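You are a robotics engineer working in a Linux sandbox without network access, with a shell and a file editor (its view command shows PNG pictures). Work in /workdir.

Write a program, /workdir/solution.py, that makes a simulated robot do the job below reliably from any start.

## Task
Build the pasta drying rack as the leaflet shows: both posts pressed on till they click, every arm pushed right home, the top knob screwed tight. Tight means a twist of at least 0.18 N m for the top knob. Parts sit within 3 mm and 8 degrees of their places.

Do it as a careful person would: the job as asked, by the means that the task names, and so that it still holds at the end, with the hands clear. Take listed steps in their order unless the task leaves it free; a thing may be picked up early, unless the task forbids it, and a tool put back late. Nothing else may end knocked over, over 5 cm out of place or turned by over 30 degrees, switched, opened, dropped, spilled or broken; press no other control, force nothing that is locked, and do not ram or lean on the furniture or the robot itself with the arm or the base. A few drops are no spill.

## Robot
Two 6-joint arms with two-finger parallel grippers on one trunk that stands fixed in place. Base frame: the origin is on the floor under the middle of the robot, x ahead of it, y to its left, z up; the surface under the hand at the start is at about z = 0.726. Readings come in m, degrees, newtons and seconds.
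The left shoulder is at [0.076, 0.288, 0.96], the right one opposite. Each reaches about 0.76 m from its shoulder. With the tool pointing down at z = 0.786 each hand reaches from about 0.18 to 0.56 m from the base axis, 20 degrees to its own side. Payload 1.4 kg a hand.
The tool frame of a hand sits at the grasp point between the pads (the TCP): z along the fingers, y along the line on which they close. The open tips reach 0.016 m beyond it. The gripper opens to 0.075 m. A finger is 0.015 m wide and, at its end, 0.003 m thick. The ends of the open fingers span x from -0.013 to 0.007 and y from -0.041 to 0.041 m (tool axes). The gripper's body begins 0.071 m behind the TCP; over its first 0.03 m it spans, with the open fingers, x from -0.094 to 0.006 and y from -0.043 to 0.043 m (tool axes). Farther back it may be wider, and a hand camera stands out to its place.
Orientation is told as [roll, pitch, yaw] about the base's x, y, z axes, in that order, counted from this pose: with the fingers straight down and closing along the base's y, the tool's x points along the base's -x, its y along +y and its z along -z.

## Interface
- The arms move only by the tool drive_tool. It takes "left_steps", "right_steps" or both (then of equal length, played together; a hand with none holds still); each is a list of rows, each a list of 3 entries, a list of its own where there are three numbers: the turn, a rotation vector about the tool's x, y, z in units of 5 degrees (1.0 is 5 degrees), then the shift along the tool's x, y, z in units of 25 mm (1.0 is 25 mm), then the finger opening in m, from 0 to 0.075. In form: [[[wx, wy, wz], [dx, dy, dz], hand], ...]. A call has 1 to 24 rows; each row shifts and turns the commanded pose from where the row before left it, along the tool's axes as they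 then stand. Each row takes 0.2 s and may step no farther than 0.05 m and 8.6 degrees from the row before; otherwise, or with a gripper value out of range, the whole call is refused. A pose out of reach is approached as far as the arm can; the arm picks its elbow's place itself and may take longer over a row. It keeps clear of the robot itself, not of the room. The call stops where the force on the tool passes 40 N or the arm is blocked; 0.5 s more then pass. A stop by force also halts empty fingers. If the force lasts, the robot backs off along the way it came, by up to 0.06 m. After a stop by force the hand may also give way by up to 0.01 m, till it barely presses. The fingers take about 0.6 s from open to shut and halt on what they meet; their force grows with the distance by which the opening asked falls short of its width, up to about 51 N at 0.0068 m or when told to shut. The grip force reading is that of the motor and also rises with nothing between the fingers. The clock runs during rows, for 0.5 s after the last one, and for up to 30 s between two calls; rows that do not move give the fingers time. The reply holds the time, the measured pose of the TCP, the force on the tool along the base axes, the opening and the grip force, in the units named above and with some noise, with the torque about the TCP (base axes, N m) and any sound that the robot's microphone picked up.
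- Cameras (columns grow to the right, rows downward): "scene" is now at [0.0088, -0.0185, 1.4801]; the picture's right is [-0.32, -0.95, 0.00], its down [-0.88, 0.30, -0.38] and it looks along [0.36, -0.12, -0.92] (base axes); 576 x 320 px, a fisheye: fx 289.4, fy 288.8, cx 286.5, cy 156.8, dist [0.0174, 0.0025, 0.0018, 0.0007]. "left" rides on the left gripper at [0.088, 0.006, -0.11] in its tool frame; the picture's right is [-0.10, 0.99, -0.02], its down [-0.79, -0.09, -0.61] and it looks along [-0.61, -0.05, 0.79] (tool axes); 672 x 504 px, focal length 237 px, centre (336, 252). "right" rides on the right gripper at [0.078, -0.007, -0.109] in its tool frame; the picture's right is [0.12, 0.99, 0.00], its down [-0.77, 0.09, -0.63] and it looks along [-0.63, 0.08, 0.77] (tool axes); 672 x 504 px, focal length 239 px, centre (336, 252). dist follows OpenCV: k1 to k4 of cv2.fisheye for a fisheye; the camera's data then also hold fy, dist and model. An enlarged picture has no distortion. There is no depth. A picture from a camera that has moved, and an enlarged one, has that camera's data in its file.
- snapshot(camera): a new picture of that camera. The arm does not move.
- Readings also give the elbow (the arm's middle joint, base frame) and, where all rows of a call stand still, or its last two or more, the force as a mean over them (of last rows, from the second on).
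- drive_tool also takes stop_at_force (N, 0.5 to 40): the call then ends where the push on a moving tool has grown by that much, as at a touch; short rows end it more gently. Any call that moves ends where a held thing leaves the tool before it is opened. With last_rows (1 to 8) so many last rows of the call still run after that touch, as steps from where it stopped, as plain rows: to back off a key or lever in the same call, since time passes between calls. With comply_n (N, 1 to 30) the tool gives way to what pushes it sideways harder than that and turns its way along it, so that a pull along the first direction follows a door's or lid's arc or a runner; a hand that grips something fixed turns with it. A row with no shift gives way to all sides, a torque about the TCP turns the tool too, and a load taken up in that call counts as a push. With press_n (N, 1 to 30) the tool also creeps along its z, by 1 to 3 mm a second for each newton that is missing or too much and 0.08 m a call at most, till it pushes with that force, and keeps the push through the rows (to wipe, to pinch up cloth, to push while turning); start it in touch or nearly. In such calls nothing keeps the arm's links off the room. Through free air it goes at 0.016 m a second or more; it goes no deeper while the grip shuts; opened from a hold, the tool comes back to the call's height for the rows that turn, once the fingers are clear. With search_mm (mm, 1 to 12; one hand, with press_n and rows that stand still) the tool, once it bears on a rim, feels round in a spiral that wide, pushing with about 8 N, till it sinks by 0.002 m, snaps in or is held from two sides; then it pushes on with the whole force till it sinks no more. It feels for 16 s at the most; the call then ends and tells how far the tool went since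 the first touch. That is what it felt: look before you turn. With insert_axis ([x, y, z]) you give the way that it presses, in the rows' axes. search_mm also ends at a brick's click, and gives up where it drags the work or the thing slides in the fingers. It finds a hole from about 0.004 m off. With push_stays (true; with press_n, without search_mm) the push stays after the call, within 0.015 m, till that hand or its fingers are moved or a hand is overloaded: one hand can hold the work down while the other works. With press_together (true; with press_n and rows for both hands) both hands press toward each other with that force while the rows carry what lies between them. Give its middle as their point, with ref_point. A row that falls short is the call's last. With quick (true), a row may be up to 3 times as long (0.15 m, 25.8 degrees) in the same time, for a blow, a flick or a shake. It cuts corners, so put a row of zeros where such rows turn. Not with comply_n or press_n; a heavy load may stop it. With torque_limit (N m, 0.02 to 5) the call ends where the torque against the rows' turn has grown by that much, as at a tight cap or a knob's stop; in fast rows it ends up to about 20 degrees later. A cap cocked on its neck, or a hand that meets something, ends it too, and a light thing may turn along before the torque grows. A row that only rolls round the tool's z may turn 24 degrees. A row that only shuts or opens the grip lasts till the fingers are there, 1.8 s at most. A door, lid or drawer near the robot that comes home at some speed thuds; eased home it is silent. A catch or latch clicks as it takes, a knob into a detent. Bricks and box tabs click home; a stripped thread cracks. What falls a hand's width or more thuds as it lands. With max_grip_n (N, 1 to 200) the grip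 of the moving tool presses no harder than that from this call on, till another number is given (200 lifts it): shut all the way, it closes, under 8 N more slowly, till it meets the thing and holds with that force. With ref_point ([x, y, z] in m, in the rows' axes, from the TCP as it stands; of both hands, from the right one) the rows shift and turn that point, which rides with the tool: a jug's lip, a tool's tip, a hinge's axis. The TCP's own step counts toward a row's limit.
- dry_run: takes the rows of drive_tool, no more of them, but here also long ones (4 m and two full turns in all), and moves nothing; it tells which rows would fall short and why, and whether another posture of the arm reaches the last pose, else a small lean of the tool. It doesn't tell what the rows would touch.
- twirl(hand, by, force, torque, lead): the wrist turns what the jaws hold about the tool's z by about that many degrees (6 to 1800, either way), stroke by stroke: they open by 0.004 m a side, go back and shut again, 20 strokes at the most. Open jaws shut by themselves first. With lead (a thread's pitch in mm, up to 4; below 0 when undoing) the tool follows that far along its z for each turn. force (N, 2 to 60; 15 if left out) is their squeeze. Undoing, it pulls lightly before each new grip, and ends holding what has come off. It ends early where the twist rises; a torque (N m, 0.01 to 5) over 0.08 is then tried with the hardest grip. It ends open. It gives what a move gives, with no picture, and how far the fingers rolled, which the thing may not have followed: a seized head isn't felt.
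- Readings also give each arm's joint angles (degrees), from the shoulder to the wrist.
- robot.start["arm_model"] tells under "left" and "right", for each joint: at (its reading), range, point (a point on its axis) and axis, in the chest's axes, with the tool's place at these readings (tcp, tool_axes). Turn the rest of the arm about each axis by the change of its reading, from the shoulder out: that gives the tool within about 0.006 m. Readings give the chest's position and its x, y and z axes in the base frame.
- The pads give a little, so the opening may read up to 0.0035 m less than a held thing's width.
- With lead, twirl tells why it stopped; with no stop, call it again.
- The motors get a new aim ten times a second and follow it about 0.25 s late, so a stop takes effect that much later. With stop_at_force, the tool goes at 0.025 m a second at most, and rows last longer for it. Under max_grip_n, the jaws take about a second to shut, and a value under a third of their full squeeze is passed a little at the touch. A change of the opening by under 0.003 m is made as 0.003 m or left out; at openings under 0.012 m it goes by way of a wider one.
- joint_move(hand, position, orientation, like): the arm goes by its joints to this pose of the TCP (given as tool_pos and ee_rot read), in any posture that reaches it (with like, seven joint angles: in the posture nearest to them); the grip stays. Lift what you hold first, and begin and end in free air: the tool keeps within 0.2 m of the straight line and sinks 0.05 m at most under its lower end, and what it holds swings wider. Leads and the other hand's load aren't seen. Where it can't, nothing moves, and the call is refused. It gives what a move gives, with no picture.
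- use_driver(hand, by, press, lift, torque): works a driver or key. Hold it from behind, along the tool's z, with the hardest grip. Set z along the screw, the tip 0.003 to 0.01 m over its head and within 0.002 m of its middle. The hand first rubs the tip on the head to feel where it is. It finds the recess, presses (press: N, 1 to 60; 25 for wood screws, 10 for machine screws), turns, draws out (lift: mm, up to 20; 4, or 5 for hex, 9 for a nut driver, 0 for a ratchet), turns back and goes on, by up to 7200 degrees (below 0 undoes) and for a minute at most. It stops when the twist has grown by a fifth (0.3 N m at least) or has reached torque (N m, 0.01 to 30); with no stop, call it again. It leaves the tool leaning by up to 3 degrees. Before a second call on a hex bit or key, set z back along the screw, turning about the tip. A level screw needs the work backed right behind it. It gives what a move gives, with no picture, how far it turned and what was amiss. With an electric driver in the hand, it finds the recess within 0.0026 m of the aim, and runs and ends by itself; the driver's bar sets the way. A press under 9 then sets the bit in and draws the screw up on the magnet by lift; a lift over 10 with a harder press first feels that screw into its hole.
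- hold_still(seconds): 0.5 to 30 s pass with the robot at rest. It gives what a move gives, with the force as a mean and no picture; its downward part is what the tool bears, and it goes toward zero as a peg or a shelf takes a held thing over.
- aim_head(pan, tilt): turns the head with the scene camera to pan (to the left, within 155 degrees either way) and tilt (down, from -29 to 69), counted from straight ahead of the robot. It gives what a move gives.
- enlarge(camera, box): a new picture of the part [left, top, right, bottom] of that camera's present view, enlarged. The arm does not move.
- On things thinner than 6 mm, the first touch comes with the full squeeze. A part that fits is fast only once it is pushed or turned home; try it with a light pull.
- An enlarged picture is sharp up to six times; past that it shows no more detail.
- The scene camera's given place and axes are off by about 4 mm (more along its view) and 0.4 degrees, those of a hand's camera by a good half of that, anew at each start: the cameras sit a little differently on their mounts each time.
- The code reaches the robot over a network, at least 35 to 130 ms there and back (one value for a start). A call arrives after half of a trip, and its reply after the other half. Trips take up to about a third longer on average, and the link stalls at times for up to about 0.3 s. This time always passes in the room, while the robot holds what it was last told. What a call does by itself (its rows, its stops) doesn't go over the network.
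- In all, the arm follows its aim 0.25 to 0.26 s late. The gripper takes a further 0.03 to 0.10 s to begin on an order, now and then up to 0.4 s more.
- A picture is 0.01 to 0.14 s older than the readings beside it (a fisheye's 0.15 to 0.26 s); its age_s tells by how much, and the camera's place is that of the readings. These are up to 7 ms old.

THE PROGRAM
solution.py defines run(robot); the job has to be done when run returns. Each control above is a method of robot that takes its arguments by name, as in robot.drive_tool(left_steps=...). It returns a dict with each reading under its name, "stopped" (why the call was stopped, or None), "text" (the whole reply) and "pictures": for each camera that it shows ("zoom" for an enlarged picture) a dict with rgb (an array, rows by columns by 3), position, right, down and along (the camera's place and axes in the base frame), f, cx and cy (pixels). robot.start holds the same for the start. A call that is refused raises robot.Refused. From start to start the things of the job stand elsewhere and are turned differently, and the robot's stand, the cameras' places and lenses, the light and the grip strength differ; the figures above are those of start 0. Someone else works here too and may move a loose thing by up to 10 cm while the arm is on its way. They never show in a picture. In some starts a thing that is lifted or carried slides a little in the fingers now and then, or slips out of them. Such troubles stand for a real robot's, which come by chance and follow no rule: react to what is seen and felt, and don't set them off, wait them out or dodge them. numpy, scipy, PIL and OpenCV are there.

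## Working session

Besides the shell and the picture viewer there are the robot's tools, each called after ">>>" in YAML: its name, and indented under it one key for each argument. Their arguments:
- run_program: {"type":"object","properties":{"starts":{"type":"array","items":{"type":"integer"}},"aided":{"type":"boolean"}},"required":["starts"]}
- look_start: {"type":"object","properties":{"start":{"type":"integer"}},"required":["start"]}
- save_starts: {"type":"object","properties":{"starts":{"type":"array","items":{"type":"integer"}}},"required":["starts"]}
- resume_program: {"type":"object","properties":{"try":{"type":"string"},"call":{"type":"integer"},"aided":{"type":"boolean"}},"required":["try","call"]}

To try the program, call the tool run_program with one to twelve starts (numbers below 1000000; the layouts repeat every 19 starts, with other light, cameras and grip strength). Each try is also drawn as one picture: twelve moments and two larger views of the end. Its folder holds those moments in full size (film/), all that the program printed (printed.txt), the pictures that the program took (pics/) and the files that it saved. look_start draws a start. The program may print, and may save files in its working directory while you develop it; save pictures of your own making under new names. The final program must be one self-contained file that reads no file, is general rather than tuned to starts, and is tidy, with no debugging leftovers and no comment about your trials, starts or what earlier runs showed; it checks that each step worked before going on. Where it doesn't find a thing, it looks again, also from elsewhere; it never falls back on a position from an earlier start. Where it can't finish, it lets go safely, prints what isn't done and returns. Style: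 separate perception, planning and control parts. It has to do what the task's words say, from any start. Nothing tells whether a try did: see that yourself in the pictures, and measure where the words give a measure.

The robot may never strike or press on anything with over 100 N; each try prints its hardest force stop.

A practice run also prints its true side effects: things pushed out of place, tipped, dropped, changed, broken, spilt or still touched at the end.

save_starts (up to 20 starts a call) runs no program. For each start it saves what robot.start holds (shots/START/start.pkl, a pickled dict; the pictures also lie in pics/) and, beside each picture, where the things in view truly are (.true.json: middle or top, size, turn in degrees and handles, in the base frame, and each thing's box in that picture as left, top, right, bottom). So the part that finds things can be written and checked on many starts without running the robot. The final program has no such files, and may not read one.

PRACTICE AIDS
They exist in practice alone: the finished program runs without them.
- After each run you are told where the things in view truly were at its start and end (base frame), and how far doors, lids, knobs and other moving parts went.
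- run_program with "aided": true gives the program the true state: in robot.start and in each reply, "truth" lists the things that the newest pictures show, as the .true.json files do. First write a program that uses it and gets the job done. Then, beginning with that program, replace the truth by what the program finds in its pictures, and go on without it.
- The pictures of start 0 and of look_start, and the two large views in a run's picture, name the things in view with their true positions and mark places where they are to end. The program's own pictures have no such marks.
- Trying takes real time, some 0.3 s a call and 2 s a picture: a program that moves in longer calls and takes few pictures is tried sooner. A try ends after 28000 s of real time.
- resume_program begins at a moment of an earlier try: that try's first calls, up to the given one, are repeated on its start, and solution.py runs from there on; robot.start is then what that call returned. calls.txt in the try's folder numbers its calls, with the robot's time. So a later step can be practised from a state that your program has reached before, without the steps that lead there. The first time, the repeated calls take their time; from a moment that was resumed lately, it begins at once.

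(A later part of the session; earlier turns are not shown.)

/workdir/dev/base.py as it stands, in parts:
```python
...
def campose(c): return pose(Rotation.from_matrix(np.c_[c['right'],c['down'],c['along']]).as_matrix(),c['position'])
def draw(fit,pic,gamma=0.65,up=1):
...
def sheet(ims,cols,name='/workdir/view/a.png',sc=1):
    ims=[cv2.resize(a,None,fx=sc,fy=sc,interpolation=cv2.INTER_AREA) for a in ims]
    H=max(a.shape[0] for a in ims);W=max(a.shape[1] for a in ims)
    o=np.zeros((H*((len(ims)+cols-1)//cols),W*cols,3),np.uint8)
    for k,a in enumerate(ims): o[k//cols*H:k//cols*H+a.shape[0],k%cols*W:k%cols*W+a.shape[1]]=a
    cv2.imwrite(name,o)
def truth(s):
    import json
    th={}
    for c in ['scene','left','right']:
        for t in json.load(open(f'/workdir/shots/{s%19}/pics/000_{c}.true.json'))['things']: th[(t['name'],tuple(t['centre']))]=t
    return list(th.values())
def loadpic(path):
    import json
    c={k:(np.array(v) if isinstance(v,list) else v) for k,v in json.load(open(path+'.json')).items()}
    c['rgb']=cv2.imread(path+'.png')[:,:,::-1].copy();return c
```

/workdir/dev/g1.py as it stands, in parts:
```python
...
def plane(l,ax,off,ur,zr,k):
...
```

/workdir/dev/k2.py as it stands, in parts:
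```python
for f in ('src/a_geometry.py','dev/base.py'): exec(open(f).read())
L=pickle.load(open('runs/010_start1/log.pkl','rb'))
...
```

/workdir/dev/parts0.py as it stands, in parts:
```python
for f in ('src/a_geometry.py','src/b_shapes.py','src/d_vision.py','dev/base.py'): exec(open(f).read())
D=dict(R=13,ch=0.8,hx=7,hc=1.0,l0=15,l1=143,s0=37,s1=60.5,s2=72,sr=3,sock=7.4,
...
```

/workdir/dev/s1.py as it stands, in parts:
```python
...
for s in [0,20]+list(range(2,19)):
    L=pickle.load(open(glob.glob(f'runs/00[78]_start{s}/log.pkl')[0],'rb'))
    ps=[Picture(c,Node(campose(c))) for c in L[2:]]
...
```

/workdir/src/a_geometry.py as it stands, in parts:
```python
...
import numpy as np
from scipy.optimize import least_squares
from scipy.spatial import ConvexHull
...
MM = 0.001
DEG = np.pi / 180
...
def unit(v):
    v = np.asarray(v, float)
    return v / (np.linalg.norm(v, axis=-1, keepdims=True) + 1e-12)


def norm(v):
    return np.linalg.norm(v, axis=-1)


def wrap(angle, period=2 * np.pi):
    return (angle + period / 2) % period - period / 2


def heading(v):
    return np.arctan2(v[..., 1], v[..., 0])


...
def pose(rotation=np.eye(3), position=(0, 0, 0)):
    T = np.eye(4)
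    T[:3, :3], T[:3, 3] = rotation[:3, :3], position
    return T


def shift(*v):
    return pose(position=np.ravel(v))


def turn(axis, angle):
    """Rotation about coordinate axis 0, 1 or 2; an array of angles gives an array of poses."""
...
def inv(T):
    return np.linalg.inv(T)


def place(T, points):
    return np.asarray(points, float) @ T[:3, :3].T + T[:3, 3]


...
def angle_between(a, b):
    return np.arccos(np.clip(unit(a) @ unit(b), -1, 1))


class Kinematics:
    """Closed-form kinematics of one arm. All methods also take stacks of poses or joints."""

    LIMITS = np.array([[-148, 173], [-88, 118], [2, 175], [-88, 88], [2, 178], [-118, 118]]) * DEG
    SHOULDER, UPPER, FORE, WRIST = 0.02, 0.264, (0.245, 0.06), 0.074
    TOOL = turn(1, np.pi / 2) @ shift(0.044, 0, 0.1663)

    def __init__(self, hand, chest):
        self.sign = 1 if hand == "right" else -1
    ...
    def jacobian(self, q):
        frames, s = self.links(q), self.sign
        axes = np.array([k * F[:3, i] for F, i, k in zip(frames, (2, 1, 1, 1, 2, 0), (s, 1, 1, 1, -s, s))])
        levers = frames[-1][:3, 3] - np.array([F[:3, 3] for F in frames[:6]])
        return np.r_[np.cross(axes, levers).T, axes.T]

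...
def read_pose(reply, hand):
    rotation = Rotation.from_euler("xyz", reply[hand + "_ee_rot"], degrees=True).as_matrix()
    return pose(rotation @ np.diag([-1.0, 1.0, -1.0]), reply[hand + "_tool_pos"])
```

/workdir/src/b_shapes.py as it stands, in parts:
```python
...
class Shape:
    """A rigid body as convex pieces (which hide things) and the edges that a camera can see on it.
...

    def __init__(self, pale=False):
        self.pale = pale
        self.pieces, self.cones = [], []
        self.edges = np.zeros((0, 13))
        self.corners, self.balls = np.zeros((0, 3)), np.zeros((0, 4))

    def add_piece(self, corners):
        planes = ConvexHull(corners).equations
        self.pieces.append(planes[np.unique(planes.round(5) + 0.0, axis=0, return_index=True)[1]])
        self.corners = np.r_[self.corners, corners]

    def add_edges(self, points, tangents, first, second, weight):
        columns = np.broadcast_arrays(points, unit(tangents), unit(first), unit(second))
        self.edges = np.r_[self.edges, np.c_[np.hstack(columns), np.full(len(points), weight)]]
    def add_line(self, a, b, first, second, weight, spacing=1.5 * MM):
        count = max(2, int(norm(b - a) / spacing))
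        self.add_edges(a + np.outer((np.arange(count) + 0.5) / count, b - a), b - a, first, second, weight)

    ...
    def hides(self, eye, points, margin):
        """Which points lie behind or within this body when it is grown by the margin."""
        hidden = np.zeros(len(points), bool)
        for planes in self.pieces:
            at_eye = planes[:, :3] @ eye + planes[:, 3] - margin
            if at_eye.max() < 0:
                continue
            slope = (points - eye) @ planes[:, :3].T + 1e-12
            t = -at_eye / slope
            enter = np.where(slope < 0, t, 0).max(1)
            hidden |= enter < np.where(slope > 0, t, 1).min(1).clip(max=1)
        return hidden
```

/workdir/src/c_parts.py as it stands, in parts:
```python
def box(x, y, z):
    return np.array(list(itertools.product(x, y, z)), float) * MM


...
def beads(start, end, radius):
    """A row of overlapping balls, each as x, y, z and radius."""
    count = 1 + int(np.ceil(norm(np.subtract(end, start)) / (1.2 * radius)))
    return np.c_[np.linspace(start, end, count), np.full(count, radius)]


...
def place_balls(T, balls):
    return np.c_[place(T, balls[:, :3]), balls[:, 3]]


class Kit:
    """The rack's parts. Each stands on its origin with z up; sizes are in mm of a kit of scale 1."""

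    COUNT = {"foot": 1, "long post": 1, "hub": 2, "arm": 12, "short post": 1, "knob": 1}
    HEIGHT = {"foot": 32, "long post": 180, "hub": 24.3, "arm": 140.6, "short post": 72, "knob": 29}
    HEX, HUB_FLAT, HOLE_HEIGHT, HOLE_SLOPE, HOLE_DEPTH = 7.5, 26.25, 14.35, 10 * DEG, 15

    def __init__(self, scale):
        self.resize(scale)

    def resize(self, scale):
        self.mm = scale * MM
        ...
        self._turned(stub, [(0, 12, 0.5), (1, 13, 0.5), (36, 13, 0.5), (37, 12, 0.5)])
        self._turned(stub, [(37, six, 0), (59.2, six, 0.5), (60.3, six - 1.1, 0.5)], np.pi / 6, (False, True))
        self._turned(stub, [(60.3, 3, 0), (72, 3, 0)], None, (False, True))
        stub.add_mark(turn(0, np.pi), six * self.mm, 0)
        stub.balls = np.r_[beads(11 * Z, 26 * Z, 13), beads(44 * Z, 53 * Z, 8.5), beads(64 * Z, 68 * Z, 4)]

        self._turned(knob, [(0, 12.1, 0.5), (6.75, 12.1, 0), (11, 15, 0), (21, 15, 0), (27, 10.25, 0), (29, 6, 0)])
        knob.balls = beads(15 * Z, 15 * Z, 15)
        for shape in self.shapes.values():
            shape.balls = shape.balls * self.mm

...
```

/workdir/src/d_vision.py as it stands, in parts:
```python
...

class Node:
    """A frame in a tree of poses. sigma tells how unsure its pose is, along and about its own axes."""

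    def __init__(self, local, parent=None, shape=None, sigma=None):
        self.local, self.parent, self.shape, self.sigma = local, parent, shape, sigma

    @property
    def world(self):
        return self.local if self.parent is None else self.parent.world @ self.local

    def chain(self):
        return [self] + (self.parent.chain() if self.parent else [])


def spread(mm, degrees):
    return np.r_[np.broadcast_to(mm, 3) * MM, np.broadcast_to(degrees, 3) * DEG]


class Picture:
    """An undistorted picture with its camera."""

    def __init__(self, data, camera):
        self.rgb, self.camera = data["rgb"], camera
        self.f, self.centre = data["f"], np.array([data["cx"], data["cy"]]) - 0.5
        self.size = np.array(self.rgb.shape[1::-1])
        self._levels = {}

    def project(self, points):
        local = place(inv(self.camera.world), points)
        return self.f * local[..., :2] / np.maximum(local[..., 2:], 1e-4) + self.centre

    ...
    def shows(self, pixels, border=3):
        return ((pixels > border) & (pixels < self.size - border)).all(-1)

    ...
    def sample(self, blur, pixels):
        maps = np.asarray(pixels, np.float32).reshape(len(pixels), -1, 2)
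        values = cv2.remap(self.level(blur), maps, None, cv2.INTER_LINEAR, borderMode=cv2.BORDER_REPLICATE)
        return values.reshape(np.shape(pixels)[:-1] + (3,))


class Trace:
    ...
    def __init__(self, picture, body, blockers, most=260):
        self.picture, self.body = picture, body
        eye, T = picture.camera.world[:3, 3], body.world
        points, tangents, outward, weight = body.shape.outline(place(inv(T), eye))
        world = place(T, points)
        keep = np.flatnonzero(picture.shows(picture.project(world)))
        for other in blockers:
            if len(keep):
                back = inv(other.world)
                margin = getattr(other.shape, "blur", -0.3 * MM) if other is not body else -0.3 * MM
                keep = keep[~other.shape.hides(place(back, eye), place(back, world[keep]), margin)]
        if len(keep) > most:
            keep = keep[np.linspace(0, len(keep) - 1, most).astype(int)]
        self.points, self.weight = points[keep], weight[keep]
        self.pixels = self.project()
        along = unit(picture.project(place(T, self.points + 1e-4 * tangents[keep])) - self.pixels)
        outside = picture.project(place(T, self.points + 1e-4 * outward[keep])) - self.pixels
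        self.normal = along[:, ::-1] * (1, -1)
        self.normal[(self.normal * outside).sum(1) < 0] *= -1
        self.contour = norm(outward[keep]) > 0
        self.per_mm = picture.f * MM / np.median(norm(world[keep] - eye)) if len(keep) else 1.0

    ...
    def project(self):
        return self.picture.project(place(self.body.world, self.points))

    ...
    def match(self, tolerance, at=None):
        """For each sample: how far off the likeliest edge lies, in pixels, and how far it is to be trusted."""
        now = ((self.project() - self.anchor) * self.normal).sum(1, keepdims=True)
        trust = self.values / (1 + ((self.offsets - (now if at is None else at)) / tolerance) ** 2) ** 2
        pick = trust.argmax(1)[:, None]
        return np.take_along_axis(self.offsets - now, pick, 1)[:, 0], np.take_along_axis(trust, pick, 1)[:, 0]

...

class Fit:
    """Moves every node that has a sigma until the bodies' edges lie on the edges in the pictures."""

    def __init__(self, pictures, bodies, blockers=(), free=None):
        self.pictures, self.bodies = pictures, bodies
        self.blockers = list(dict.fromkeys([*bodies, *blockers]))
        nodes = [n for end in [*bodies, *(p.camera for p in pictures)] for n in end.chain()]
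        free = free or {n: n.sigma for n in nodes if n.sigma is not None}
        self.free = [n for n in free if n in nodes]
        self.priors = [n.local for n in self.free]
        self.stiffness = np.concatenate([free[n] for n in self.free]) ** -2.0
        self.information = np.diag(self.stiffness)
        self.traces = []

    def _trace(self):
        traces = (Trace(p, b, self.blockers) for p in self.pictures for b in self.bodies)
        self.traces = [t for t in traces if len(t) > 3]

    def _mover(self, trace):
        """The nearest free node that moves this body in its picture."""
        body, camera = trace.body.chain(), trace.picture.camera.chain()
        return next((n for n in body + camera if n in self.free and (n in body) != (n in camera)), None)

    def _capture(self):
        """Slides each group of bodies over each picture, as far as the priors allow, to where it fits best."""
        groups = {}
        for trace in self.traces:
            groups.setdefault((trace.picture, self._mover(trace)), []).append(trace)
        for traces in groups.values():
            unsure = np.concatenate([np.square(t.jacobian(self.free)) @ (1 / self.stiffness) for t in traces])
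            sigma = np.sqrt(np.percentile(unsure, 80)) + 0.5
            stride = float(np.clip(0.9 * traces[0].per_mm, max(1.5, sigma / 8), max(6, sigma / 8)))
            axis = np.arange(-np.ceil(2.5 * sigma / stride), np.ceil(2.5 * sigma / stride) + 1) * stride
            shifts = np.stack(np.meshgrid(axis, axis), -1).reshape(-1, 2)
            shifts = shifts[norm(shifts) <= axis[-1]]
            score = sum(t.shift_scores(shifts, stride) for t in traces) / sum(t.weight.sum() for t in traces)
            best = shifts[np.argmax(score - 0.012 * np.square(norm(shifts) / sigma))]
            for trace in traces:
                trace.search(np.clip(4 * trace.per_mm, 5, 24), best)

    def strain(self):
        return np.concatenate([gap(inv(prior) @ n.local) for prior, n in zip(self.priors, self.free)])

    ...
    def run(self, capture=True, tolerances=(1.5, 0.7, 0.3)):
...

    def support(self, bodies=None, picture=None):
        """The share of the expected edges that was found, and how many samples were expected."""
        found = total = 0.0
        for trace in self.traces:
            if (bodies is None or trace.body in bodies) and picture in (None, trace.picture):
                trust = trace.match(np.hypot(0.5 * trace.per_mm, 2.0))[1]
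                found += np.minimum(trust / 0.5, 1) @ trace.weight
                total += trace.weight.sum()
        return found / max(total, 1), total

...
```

View /workdir/view/a.png

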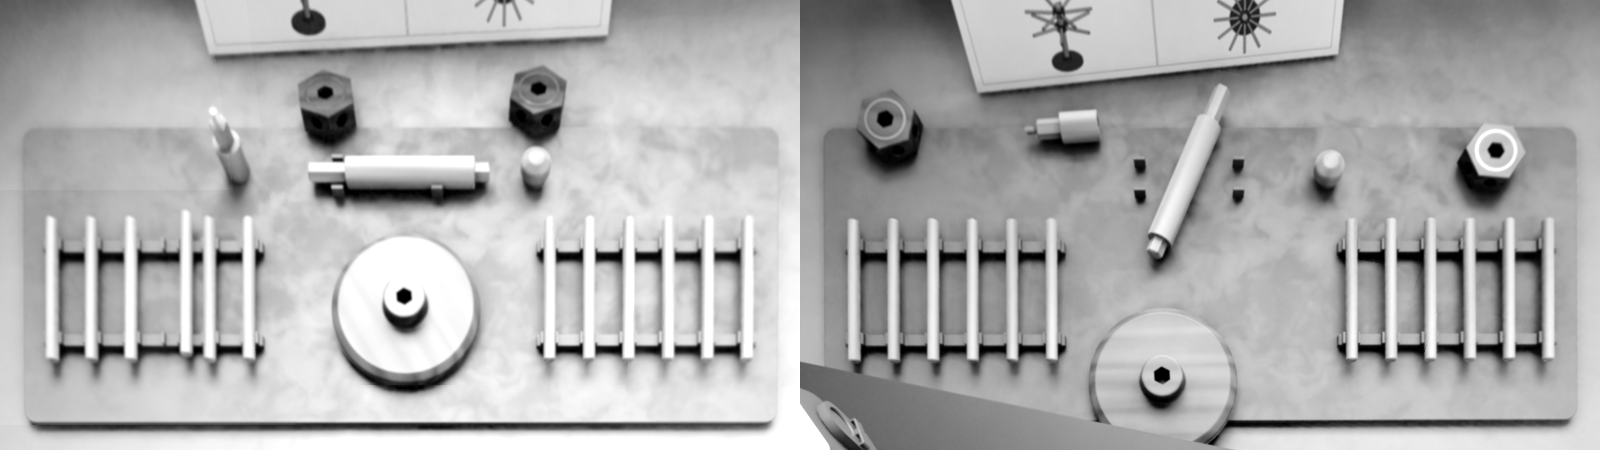

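```bash
cd /workdir && cp -r src /tmp/src_old && python - <<'EOF'
s=open('src/d_vision.py').read()
def rep(a,b):
    global s
    assert a in s,a
    s=s.replace(a,b)
i=s.index('class Node:');j=s.index('class Picture:')
s=s[:i]+s[j:]
i=s.index('class Fit:');j=s.index('    def _trace(self)')
s=s[:i]+'''class Fit:
    """Moves the free nodes until the bodies' edges lie on the edges in the pictures.

    free gives each such node the covariance of its present pose.
    """

    def __init__(self, pictures, bodies, free, blockers=()):
        self.pictures, self.bodies = pictures, bodies
        self.blockers = list(dict.fromkeys([*bodies, *blockers]))
        nodes = [n for end in [*bodies, *(p.camera for p in pictures)] for n in end.chain()]
        self.free = [n for n in free if n in nodes]
        self.priors = [n.local for n in self.free]
        self.covariance = block_diag(*(free[n] + 1e-12 * np.eye(6) for n in self.free))
        self.stiffness = self.information = inv(self.covariance)
        self.traces = []

'''+s[j:]
rep("np.square(t.jacobian(self.free)) @ (1 / self.stiffness) for t in traces])\n            sigma = np.sqrt(np.percentile(unsure, 80))","t.jacobian(self.free) for t in traces])\n            sigma = np.sqrt(np.percentile((J @ self.covariance * J).sum(1), 80))")
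rep("unsure = np.concatenate([","J = np.vstack([")
rep("self.information = np.diag(self.stiffness)\n        pull = -self.stiffness * self.strain()","self.information = self.stiffness.copy()\n        pull = -self.stiffness @ self.strain()")
rep('''    def support(self, bodies=None, picture=None):''','''    def undo(self):
        for node, prior in zip(self.free, self.priors):
            node.local = prior

    def support(self, bodies=None, picture=None, tolerance=0.5):''')
rep("trace.match(np.hypot(0.5 * trace.per_mm, 2.0))[1]","trace.match(tolerance * np.hypot(trace.per_mm, 4.0))[1]")
rep('''            if len(keep):
                back = inv(other.world)
                margin = getattr(other.shape, "blur", -0.3 * MM) if other is not body else -0.3 * MM''','''            if len(keep):
                back = inv(other.world)
                margin = other.shape.slack if other is not body else -0.3 * MM''')
open('src/d_vision.py','w').write(s)
s=open('src/a_geometry.py').read()
rep("from scipy.optimize","from scipy.linalg import block_diag\nfrom scipy.optimize")
rep('''class Kinematics:''','''def spread(mm, degrees, about=np.eye(4)):
    """The covariance of a pose that is unsure by so much along and round the axes of a frame fixed in it."""
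    R = about[:3, :3]
    root = np.block([[R, np.cross(about[:3, 3], R.T).T], [0 * R, R]])
    root = root * np.r_[np.broadcast_to(mm, 3) * MM, np.broadcast_to(degrees, 3) * DEG]
    return root @ root.T


class Node:
    """A frame in a tree of poses."""

    def __init__(self, local, parent=None, shape=None):
        self.local, self.parent, self.shape = local, parent, shape

    @property
    def world(self):
        return self.local if self.parent is None else self.parent.world @ self.local

    @world.setter
    def world(self, T):
        self.local = T if self.parent is None else inv(self.parent.world) @ T

    def attach(self, parent):
        T = self.world
        self.parent = parent
        self.world = T

    def chain(self):
        return [self] + (self.parent.chain() if self.parent else [])


class Kinematics:''')
open('src/a_geometry.py','w').write(s)
s=open('src/b_shapes.py').read()
rep('''    def __init__(self, pale=False):
        self.pale = pale
        self.pieces, self.cones = [], []''','''    def __init__(self, pale=False, slack=-0.3 * MM):
        self.pale, self.slack = pale, slack
        self.pieces, self.cones = [], []
        self.centre, self.radius = np.zeros(3), 0.0''')
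rep('''        self.corners = np.r_[self.corners, corners]
''','''        self.corners = np.r_[self.corners, corners]
        self.centre = (self.corners.min(0) + self.corners.max(0)) / 2
        self.radius = norm(self.corners - self.centre).max()
''')
rep('''        for planes in self.pieces:
            at_eye''','''        if norm(np.cross(unit(points - eye), self.centre - eye)).min() > self.radius + margin:
            return hidden
        for planes in self.pieces:
            at_eye''')
open('src/b_shapes.py','w').write(s)
s=open('src/c_parts.py').read()
rep('''        for shape in self.shapes.values():
            shape.balls''','''
        board = self.shapes["board"] = Shape()
        (a, b), gaps = self.BOARD, (-1, 1)
        board.add_piece(box((-a, a), (-b, b), (-self.BOARD_THICK, 0)) * scale)
        for i in gaps:
            board.add_line(*(np.array([i * a, j * (b - 15), 0]) * self.mm for j in gaps), Z, Z, 1.0, 8 * MM)
            board.add_line(*(np.array([j * (a - 15), i * b, 0]) * self.mm for j in gaps), Z, Z, 1.0, 4 * MM)
        rails = [beads((x, i * 142, 7), (x, i * 352, 7), 7.5) for x in (23, -71) for i in gaps]
        board.balls = np.vstack(rails + [(x, i * 49, 6, 7) for x in (76, 106) for i in gaps])
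        for shape in self.shapes.values():
            shape.balls''')
rep('''    def __init__(self, scale):''','''    BOARD, BOARD_THICK = (146, 377), 9

    def __init__(self, scale):''')
s=s.replace("15\n\n    BOARD,","15\n    BOARD,")
s+='''class Part(Node):
    """A part of the kit. Its parent is None while it lies loose, else the hand or the part that carries it."""

    def __init__(self, kind, kit, T):
        self.kind, self.kit, self.local, self.parent = kind, kit, T, None

    @property
    def shape(self):
        return self.kit.shapes[self.kind]

    @property
    def middle(self):
        return place(self.world, self.shape.centre)

    @property
    def corners(self):
        return place(self.world, self.shape.corners)

    @property
    def balls(self):
        return place_balls(self.world, self.shape.balls)

    def level_spread(self, across, up, tilt, yaw):
        """The covariance of its pose, told along and round the room's axes."""
        return spread((across, across, up), (tilt, tilt, yaw), inv(self.world) @ shift(self.middle))


'''
open('src/c_parts.py','w').write(s)
EOF
cat > src/e_survey.py <<'EOF'
# ======================================================================================
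# Perception: finding the parts on the table
# ======================================================================================


class PlanView:
    """Pictures laid onto a level plane, with maps of brightness and colour relative to the table's."""

    STEP = 2 * MM

    def __init__(self, pictures, z):
        x, y = np.meshgrid(np.arange(0.1, 0.95, self.STEP), np.arange(-0.7, 0.7, self.STEP), indexing="ij")
        self.grid, self.eye = np.stack([x, y, np.full_like(x, z)], -1), pictures[0].camera.world[:3, 3]
        colour, total = 0, 1e-9
        for picture in pictures:
            pixels = picture.project(self.grid)
            weight = np.minimum(pixels, picture.size - 1 - pixels).min(-1, keepdims=True).clip(0) ** 2
            colour, total = colour + weight * picture.sample(0.8, pixels), total + weight
        seen = total[..., 0] > 0.1
        colour = np.float32((colour / total - np.median((colour / total)[seen], 0)) * seen[..., None])
        self.light, self.warm, self.purple = colour[..., 0], colour[..., 1], -colour[..., 1] / 2 - colour[..., 2]

    def _blur(self, image, metres):
        return cv2.GaussianBlur(image, (0, 0), metres / self.STEP)

    def _peaks(self, score, least, apart):
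        size = 2 * int(apart / self.STEP) + 1
        rows, columns = np.nonzero((score >= cv2.dilate(score, np.ones((size, size)))) & (score > least))
        order = np.argsort(-score[rows, columns])
        return list(zip(rows[order], columns[order]))

    def spots(self, image, radius, least):
        """Points where a round patch stands out from its surroundings, the clearest first."""
        score = self._blur(image, 0.5 * radius) - self._blur(image, 1.3 * radius)
        return [self.grid[at] for at in self._peaks(score, least, 1.5 * radius)]

    def bars(self, image, length, width, least, headings=np.arange(0, 180, 3) * DEG, panel=False):
        """Middles and headings of bars that stand out from both their sides, the clearest first.

        A panel stands out from its near side and its two ends instead.
        """
        rows, columns = image.shape
        side = int(np.hypot(rows, columns))
        a, b, band = (2 * int(size / self.STEP / 2) + 1 for size in (length, width, 6 * MM))
        best, way = np.zeros_like(image), np.zeros_like(image)
        for angle in headings:
            M = cv2.getRotationMatrix2D((columns / 2, rows / 2), 90 - angle / DEG, 1)
            M[:, 2] += (side - columns) / 2, (side - rows) / 2
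            turned = cv2.warpAffine(image, M, (side, side))
            flanks = [np.roll(cv2.blur(turned, (a, band)), k * (b // 2 + band), 0) for k in (-1, 1)]
            score = cv2.blur(turned, (a, b)) - np.maximum(*flanks)
            if panel:
                ends = sum(np.roll(cv2.blur(turned, (band, b)), k * (a // 2 + 3 * band), 1) for k in (-1, 1))
                score = cv2.blur(turned, (a, b)) - flanks[1] / 2 - ends / 4
            score = cv2.warpAffine(score, M, (columns, rows), flags=cv2.WARP_INVERSE_MAP | cv2.INTER_LINEAR)
            way[score > best] = angle
            best = np.maximum(best, score)
        return [(self.grid[at], float(way[at])) for at in self._peaks(best, least, 6 * MM)]

    def board(self):
        """The pose of the middle of the board's far edge and the board's width, or None."""
        mask = cv2.morphologyEx(np.uint8(self.purple > 0.13), cv2.MORPH_OPEN, np.ones((3, 3)))
        mask[self.grid[..., 0] < 0.2] = 0
        count, labels, stats, _ = cv2.connectedComponentsWithStats(mask)
        if count < 2 or stats[1:, 4].max() * self.STEP ** 2 < 0.05:
            return None
        points = self.grid[labels == 1 + stats[1:, 4].argmax()]
        centre, size, angle = cv2.minAreaRect(np.float32(points[:, :2]))
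        angle = wrap(angle * DEG + (size[0] > size[1]) * np.pi / 2, np.pi)
        return shift(*centre, points[0, 2]) @ turn(2, angle) @ shift(min(size) / 2 * X), max(size)

    def lifted(self, point, z):
        """The point at height z that looks as if it lay at this point of the plane."""
        return self.eye + (point - self.eye) * (z - self.eye[2]) / (point[2] - self.eye[2])


def best_fit(pictures, part, guesses, unsure, blockers, capture=True):
    """Fits a part from each guessed pose and leaves it where most edges agree. Returns their share."""
    results = []
    for guess in guesses:
        part.world = guess
        near = [p for p in pictures if p.shows(p.project(part.corners)).any()]
        fit = Fit(near, [part], {part: unsure(part)}, blockers).run(capture)
        share, count = fit.support(tolerance=0.35)
        results.append((share * min(1, count / 40), part.local))
    share, part.local = max(results, key=lambda result: result[0])
    return share


def spun(T, count=4):
    """A six-sided part's pose turned about its own axis to all that look different."""
    return [T @ turn(2, k * np.pi / 3 / count) for k in range(count)]


class Survey:
    """Finds loose parts in pictures: colour suggests places, and each part's edges have to confirm them."""

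    ENOUGH = {"foot": 0.5, "long post": 0.55, "hub": 0.5, "arm": 0.7, "short post": 0.55, "knob": 0.6}

    def __init__(self, world, pictures):
        self.world, self.pictures, self.kit = world, pictures, world.kit
        self.view = PlanView(pictures, world.top + 12 * MM)
        self.pale = np.clip(self.view.warm / 0.3, 0, 1)

    def _standing(self, seed, height, yaws, flipped=None):
        """Poses of an upright part that shows the seed at this height of its own."""
        ground = self.world.ground(self.view.lifted(seed, self.world.top + height * MM))
        at = self.view.lifted(seed, ground + height * self.kit.mm)
        over = np.eye(4) if flipped is None else shift(flipped * self.kit.mm * Z) @ turn(0, np.pi)
        return [shift(at[0], at[1], ground) @ turn(2, yaw * DEG) @ over for yaw in yaws]

    def _lying(self, seed, height, middle, headings, roll=0):
        at = self.view.lifted(seed, self.world.ground(seed) + height * self.kit.mm)
        rest = turn(1, np.pi / 2) @ turn(2, roll) @ shift(-middle * self.kit.mm * Z)
        return [shift(at) @ turn(2, way) @ rest for way in headings]

    def _seeds(self, kind):
        """Places that look like this kind of part, each with the poses to try there."""
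        view, mm, round_trip = self.view, self.kit.mm, np.arange(0, 360, 24) * DEG
        if kind == "arm":
            for at, way in view.bars(self.pale, 140 * mm, 10 * mm, 0.3):
                yield at, self._lying(at, self.world.arm_height(at), 70.3, [way])
        elif kind == "long post":
            for at, way in view.bars(self.pale, 128 * mm, 26 * mm, 0.4, np.arange(0, 180, 6) * DEG):
                yield at, self._lying(at, 13, 78.5, [way, way + np.pi])
        elif kind in ("foot", "hub"):
            for at in view.spots(-view.light, 8 * mm, 0.15):
                guesses = self._standing(at, Kit.HEIGHT[kind], (0, 20, 40))
                if kind == "hub":
                    guesses += self._standing(at, 24.3, (0, 20, 40), 24.3)
                    guesses += self._lying(view.lifted(at, at[2] + 26 * mm), 26.25, 14, round_trip)
                yield at, guesses
        else:
            for at in view.spots(self.pale, 15 * mm, 0.2):
                if kind == "knob":
                    yield at, self._standing(at, 15, [0]) + self._standing(at, 15, [0], 29) + self._lying(at, 15, 15, round_trip[::2])
                else:
                    yield at, self._standing(at, 22, (0, 30)) + self._lying(at, 13, 20, round_trip)

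    def _taken(self, point, others):
        """Whether a known part already accounts for what is seen at this point."""
        far = self.view.lifted(point, self.world.top - 20 * MM)[None]
        return any(p.shape.hides(place(inv(p.world), self.view.eye), place(inv(p.world), far), 2 * MM)[0] for p in others)

    def find(self, kind, count):
        """Up to so many parts of a kind that the world doesn't know of yet, the surest first."""
        found = []
        for at, guesses in self._seeds(kind):
            known = self.world.parts + [part for _, part in found]
            if not self.world.plausible(at) or (kind != "arm" and self._taken(at, known)):
                continue
            part = Part(kind, self.kit, guesses[0])
            if kind == "arm" and np.mean([self._taken(ball[:3], known) for ball in part.balls[::4]]) > 0.4:
                continue
            blockers = self.world.bodies()
            share = best_fit(self.pictures, part, guesses, loose_spread, blockers)
            if share > 0.7 * self.ENOUGH[kind] and kind not in ("arm", "knob"):
                share = best_fit(self.pictures, part, spun(part.world), loose_spread, blockers, False)
            part.share = share
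            if share > self.ENOUGH[kind]:
                found.append((share, part))
            if sum(share > self.ENOUGH[kind] + 0.15 for share, _ in found) >= count:
                break
        return [part for _, part in sorted(found, key=lambda item: -item[0])[:count]]


def loose_spread(part):
    """How far a loose part may lie from a first guess: it may rest on the board's edge or on a rail."""
    tilt = {"foot": 0.3, "arm": 0.5, "long post": 1.0}.get(part.kind, 5.0)
    along = (0, 0, 8 * (part.kind in ("arm", "long post")))
    return part.level_spread(3, 0.25 * tilt, tilt, 8) + spread(along, (0, 0, 10))


EOF
cat > dev/s2.py <<'EOF'
import glob,sys
for f in sorted(glob.glob('src/[a-e]_*.py'))+['dev/base.py']: exec(open(f).read())
class W:
    def __init__(s): s.parts=[];s.top=0.734;s.kit=Kit(1.02);s.plate=Node(np.eye(4),None,Shape(slack=5*MM));s.plate.shape.add_piece(box((-100,157),(-410,410),(870,890)))
    def bodies(s): return s.parts+[s.plate]
    def ground(s,p):
        l=place(inv(s.board.world),p);return s.top-9*s.kit.mm*(np.abs(l[:2])>np.array(Kit.BOARD)*s.kit.mm).any()
    def arm_height(s,p): return 14
    def plausible(s,p):
        l=place(inv(s.board.world),p);m=place(inv(s.leaf),p)
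        return (np.abs(l[:2])<np.array(Kit.BOARD)*s.kit.mm+0.15).all() and not(m[0]>0 and abs(m[1])<0.2+0.3*m[0]) and p[0]>0.19
ims=[]
for s in map(int,sys.argv[1:]):
    L=pickle.load(open(glob.glob(f'runs/00[78]_start{s}/log.pkl')[0],'rb'));t0=time.time()
    ps=[Picture(c,Node(campose(c))) for c in L[2:]];w=W()
    v=PlanView(ps,w.top);T,wd=v.board();w.kit.resize((wd-0.008)/0.754);w.board=Part('board',w.kit,T@shift(-152*w.kit.mm*X))
    f=Fit(ps,[w.board],{w.board:spread((5,5,8),(.3,.3,1))},[w.plate]).run();eye=v.eye;k=(eye[2]-w.top)/(eye[2]-w.board.world[2,3])
    w.kit.resize(w.kit.mm/MM*k);w.board.local=shift(v.lifted(w.board.local[:3,3],w.top))@turn(2,heading(w.board.local[:3,0]))
    yaw=heading(w.board.local[:3,0])
    light=np.where(v.purple>0.1,0,v.light);light=np.clip(light-cv2.GaussianBlur(light,(0,0),25),-0.3,0.3)
    at,way=[b for b in v.bars(light,0.37,0.03,0.05,yaw+np.arange(54,127,3)*DEG,True) if place(inv(w.board.world),b[0])[0]>0.17][0]
    w.leaf=shift(at)@turn(2,way-np.pi/2)@shift(-0.017,0,0)
    sv=Survey(w,ps);o=''
    for kind in('foot','long post','arm','hub','short post','knob'):
        F=sv.find(kind,Kit.COUNT[kind]+(kind!='x'));w.parts+=F[:Kit.COUNT[kind]];o+=f' {kind[:5]} '+' '.join('%.2f'%p.share for p in F[10*(kind=='arm'):])
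    print(s,'s%.3f b%.2f'%(w.kit.mm/MM,f.support()[0]),o,'%.0fs'%(time.time()-t0),[(p.kind,int(angle_between(p.world[:3,2],Z)/DEG)) for p in w.parts if p.kind in('hub','knob','short post')])
    p=Picture(L[1],Node(campose(L[1])));f=Fit([p],w.parts+[w.board],{w.board:spread(1,1)});f._trace();im=draw(f,p,up=1.3)
    u=(p.project(place(w.leaf,[[0,-.195,0],[0,.195,0]]))*1.3).astype(int);cv2.line(im,tuple(map(int,u[0])),tuple(map(int,u[1])),(0,0,255),2);ims.append(im[200:570])
sheet(ims,3,sc=0.65)
EOF
python dev/s2.py 0 2 3 4 5 6 7 8 9
```

```text
0 s1.013 b0.38  foot 0.61 long  0.82 arm 0.93 0.93 hub 1.00 0.86 0.81 short 0.80 knob 0.86 71s [('hub', 102), ('hub', 10), ('short post', 90), ('knob', 4)]
2 s1.012 b0.35  foot 0.52 long  0.88 arm 0.92 0.92 hub 0.87 0.84 0.69 short 0.87 knob 0.93 20s [('hub', 1), ('hub', 1), ('short post', 90), ('knob', 3)]
3 s1.077 b0.43  foot 0.52 long  0.85 arm 0.88 0.88 hub 0.91 0.84 0.82 short 0.81 knob 0.91 0.74 50s [('hub', 99), ('hub', 1), ('short post', 90), ('knob', 5)]
4 s1.030 b0.49  foot 0.59 0.59 long  0.86 arm 0.91 0.89 hub 0.89 0.69 0.68 short 0.77 knob 0.94 27s [('hub', 1), ('hub', 105), ('short post', 0), ('knob', 5)]
5 s1.004 b0.21  foot 0.56 long  0.58 arm 0.91 0.91 hub 0.94 0.89 0.85 short 0.82 0.69 knob 0.93 0.65 50s [('hub', 0), ('hub', 1), ('short post', 91), ('knob', 2)]
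6 s1.064 b0.45  foot  long  0.86 arm 0.88 0.88 hub 0.92 0.77 0.66 short 0.77 0.57 knob 0.93 33s [('hub', 12), ('hub', 167), ('short post', 0), ('knob', 4)]
7 s1.059 b0.74  foot  long  0.85 arm 0.89 0.89 hub 0.89 0.88 0.62 short 0.81 knob 0.88 0.79 64s [('hub', 0), ('hub', 0), ('short post', 92), ('knob', 3)]
8 s1.005 b0.60  foot 0.53 long  0.87 arm 0.89 0.87 hub 0.92 0.91 0.90 short 0.79 knob 0.97 0.69 36s [('hub', 11), ('hub', 102), ('short post', 89), ('knob', 4)]
9 s1.069 b0.39  foot 0.54 long  0.84 arm 0.94 0.94 0.76 hub 0.85 0.65 0.64 short 0.63 0.55 knob 0.95 88s [('hub', 1), ('hub', 76), ('short post', 86), ('knob', 3)]
```

View /workdir/view/a.png

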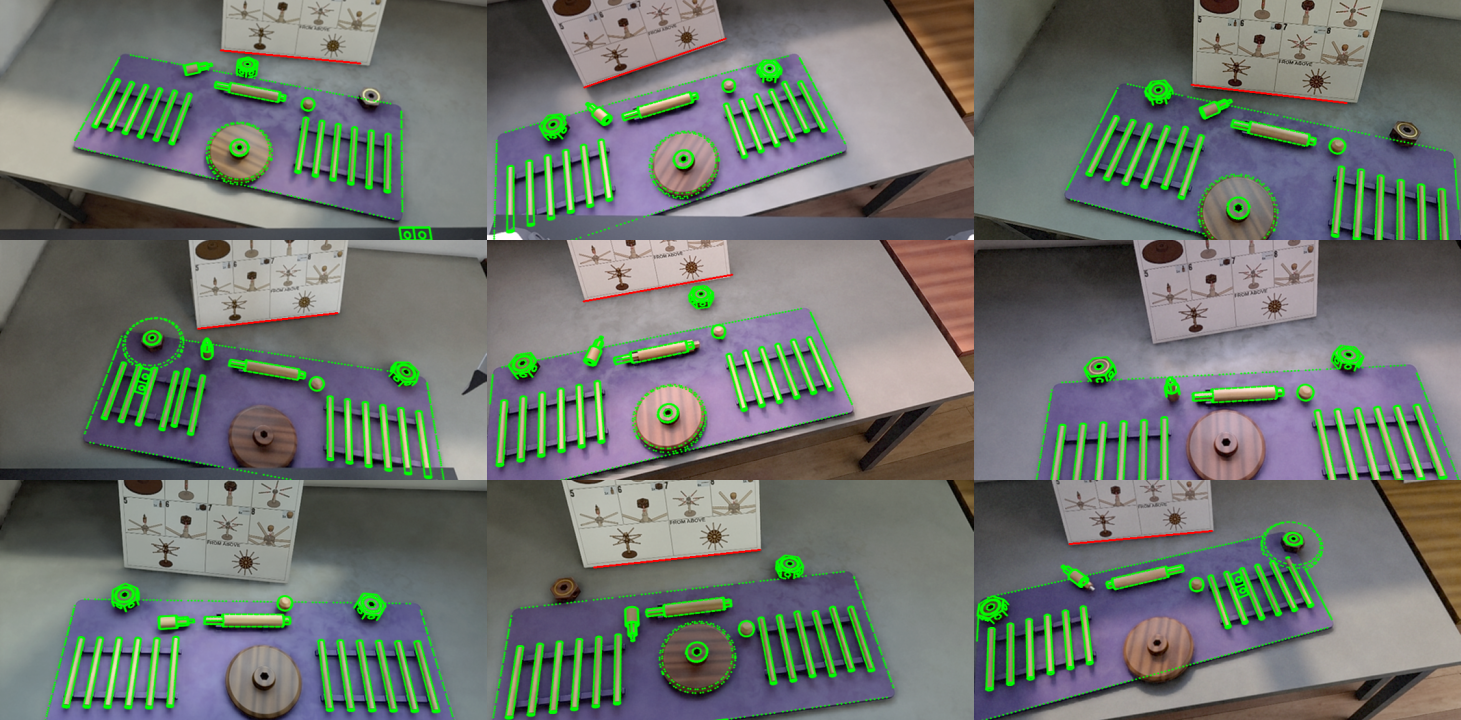

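```bash
cd /workdir && cat > dev/ld.py <<'EOF'
import glob,sys
for f in sorted(glob.glob('/workdir/src/[a-z]_*.py'))+['/workdir/dev/base.py']: exec(compile(open(f).read(),f,'exec'))
EOF
cat > dev/f2.py <<'EOF'
exec(open('dev/ld.py').read())
kit=Kit(0.995);t=[t for t in truth(1) if t['name']=='rack foot'][0]
cs=[loadpic('runs/004_start1/pics/067_zoom')]
log=pickle.load(open('runs/006_start1/log.pkl','rb'))[:144];cal=pickle.load(open('dev/cal1.pkl','rb'));k=0
T0=shift(*t['centre'][:2],0.743)@turn(2,t['yaw']*DEG)
ps=[Picture(cs[0],Node(campose(cs[0])))]
for i,(tag,h,q,c) in enumerate(log):
    if tag!='pic':continue
    T=read_pose(log[i-1][3],h);p=Picture(c,Node(cal[k][2]@inv(T)@campose(c)));k+=1
    v=p.camera.world[:3,3]-T0[:3,3]
    if cal[k-1][3]>0.7 and p.shows(p.project(place(T0,kit.shapes['foot'].corners))).all(): p.el=np.arcsin(unit(v)[2])/DEG;p.d=norm(v);ps.append(p)
ps=ps[:1]+sorted(ps[1:],key=lambda p:p.el*p.d)[:3];ims=[]
for p in ps:
    b=Part('foot',kit,T0);best_fit([p],b,spun(T0),lambda b:spread(4,1),[]);f=Fit([p],[b],{b:spread(4,1)}).run(False);print(f.support())
    u=p.project(b.corners);a=u.min(0).astype(int)-8;e=u.max(0).astype(int)+8;up=int(760/(e-a)[0]);ims.append(draw(f,p,up=up)[a[1]*up:e[1]*up,a[0]*up:e[0]*up])
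sheet(ims,2)
EOF
python dev/f2.py
```

```text
(np.float64(0.8216562606267589), np.float64(221.89999999999998))
(np.float64(0.884048042221421), np.float64(234.0))
(np.float64(0.8674615651050034), np.float64(231.29999999999998))
(np.float64(0.9758436070237432), np.float64(233.0))Traceback (most recent call last):
  File "/workdir/dev/f2.py", line 16, in <module>
    sheet(ims,2)
    ~~~~~^^^^^^^
  File "/workdir/dev/base.py", line 22, in sheet
    ims=[cv2.resize(a,None,fx=sc,fy=sc,interpolation=cv2.INTER_AREA) for a in ims]
         ~~~~~~~~~~^^^^^^^^^^^^^^^^^^^^^^^^^^^^^^^^^^^^^^^^^^^^^^^^^
cv2.error: OpenCV(4.12.0) /io/opencv/modules/imgproc/src/resize.cpp:4208: error: (-215:Assertion failed) !ssize.empty() in function 'resize'
```

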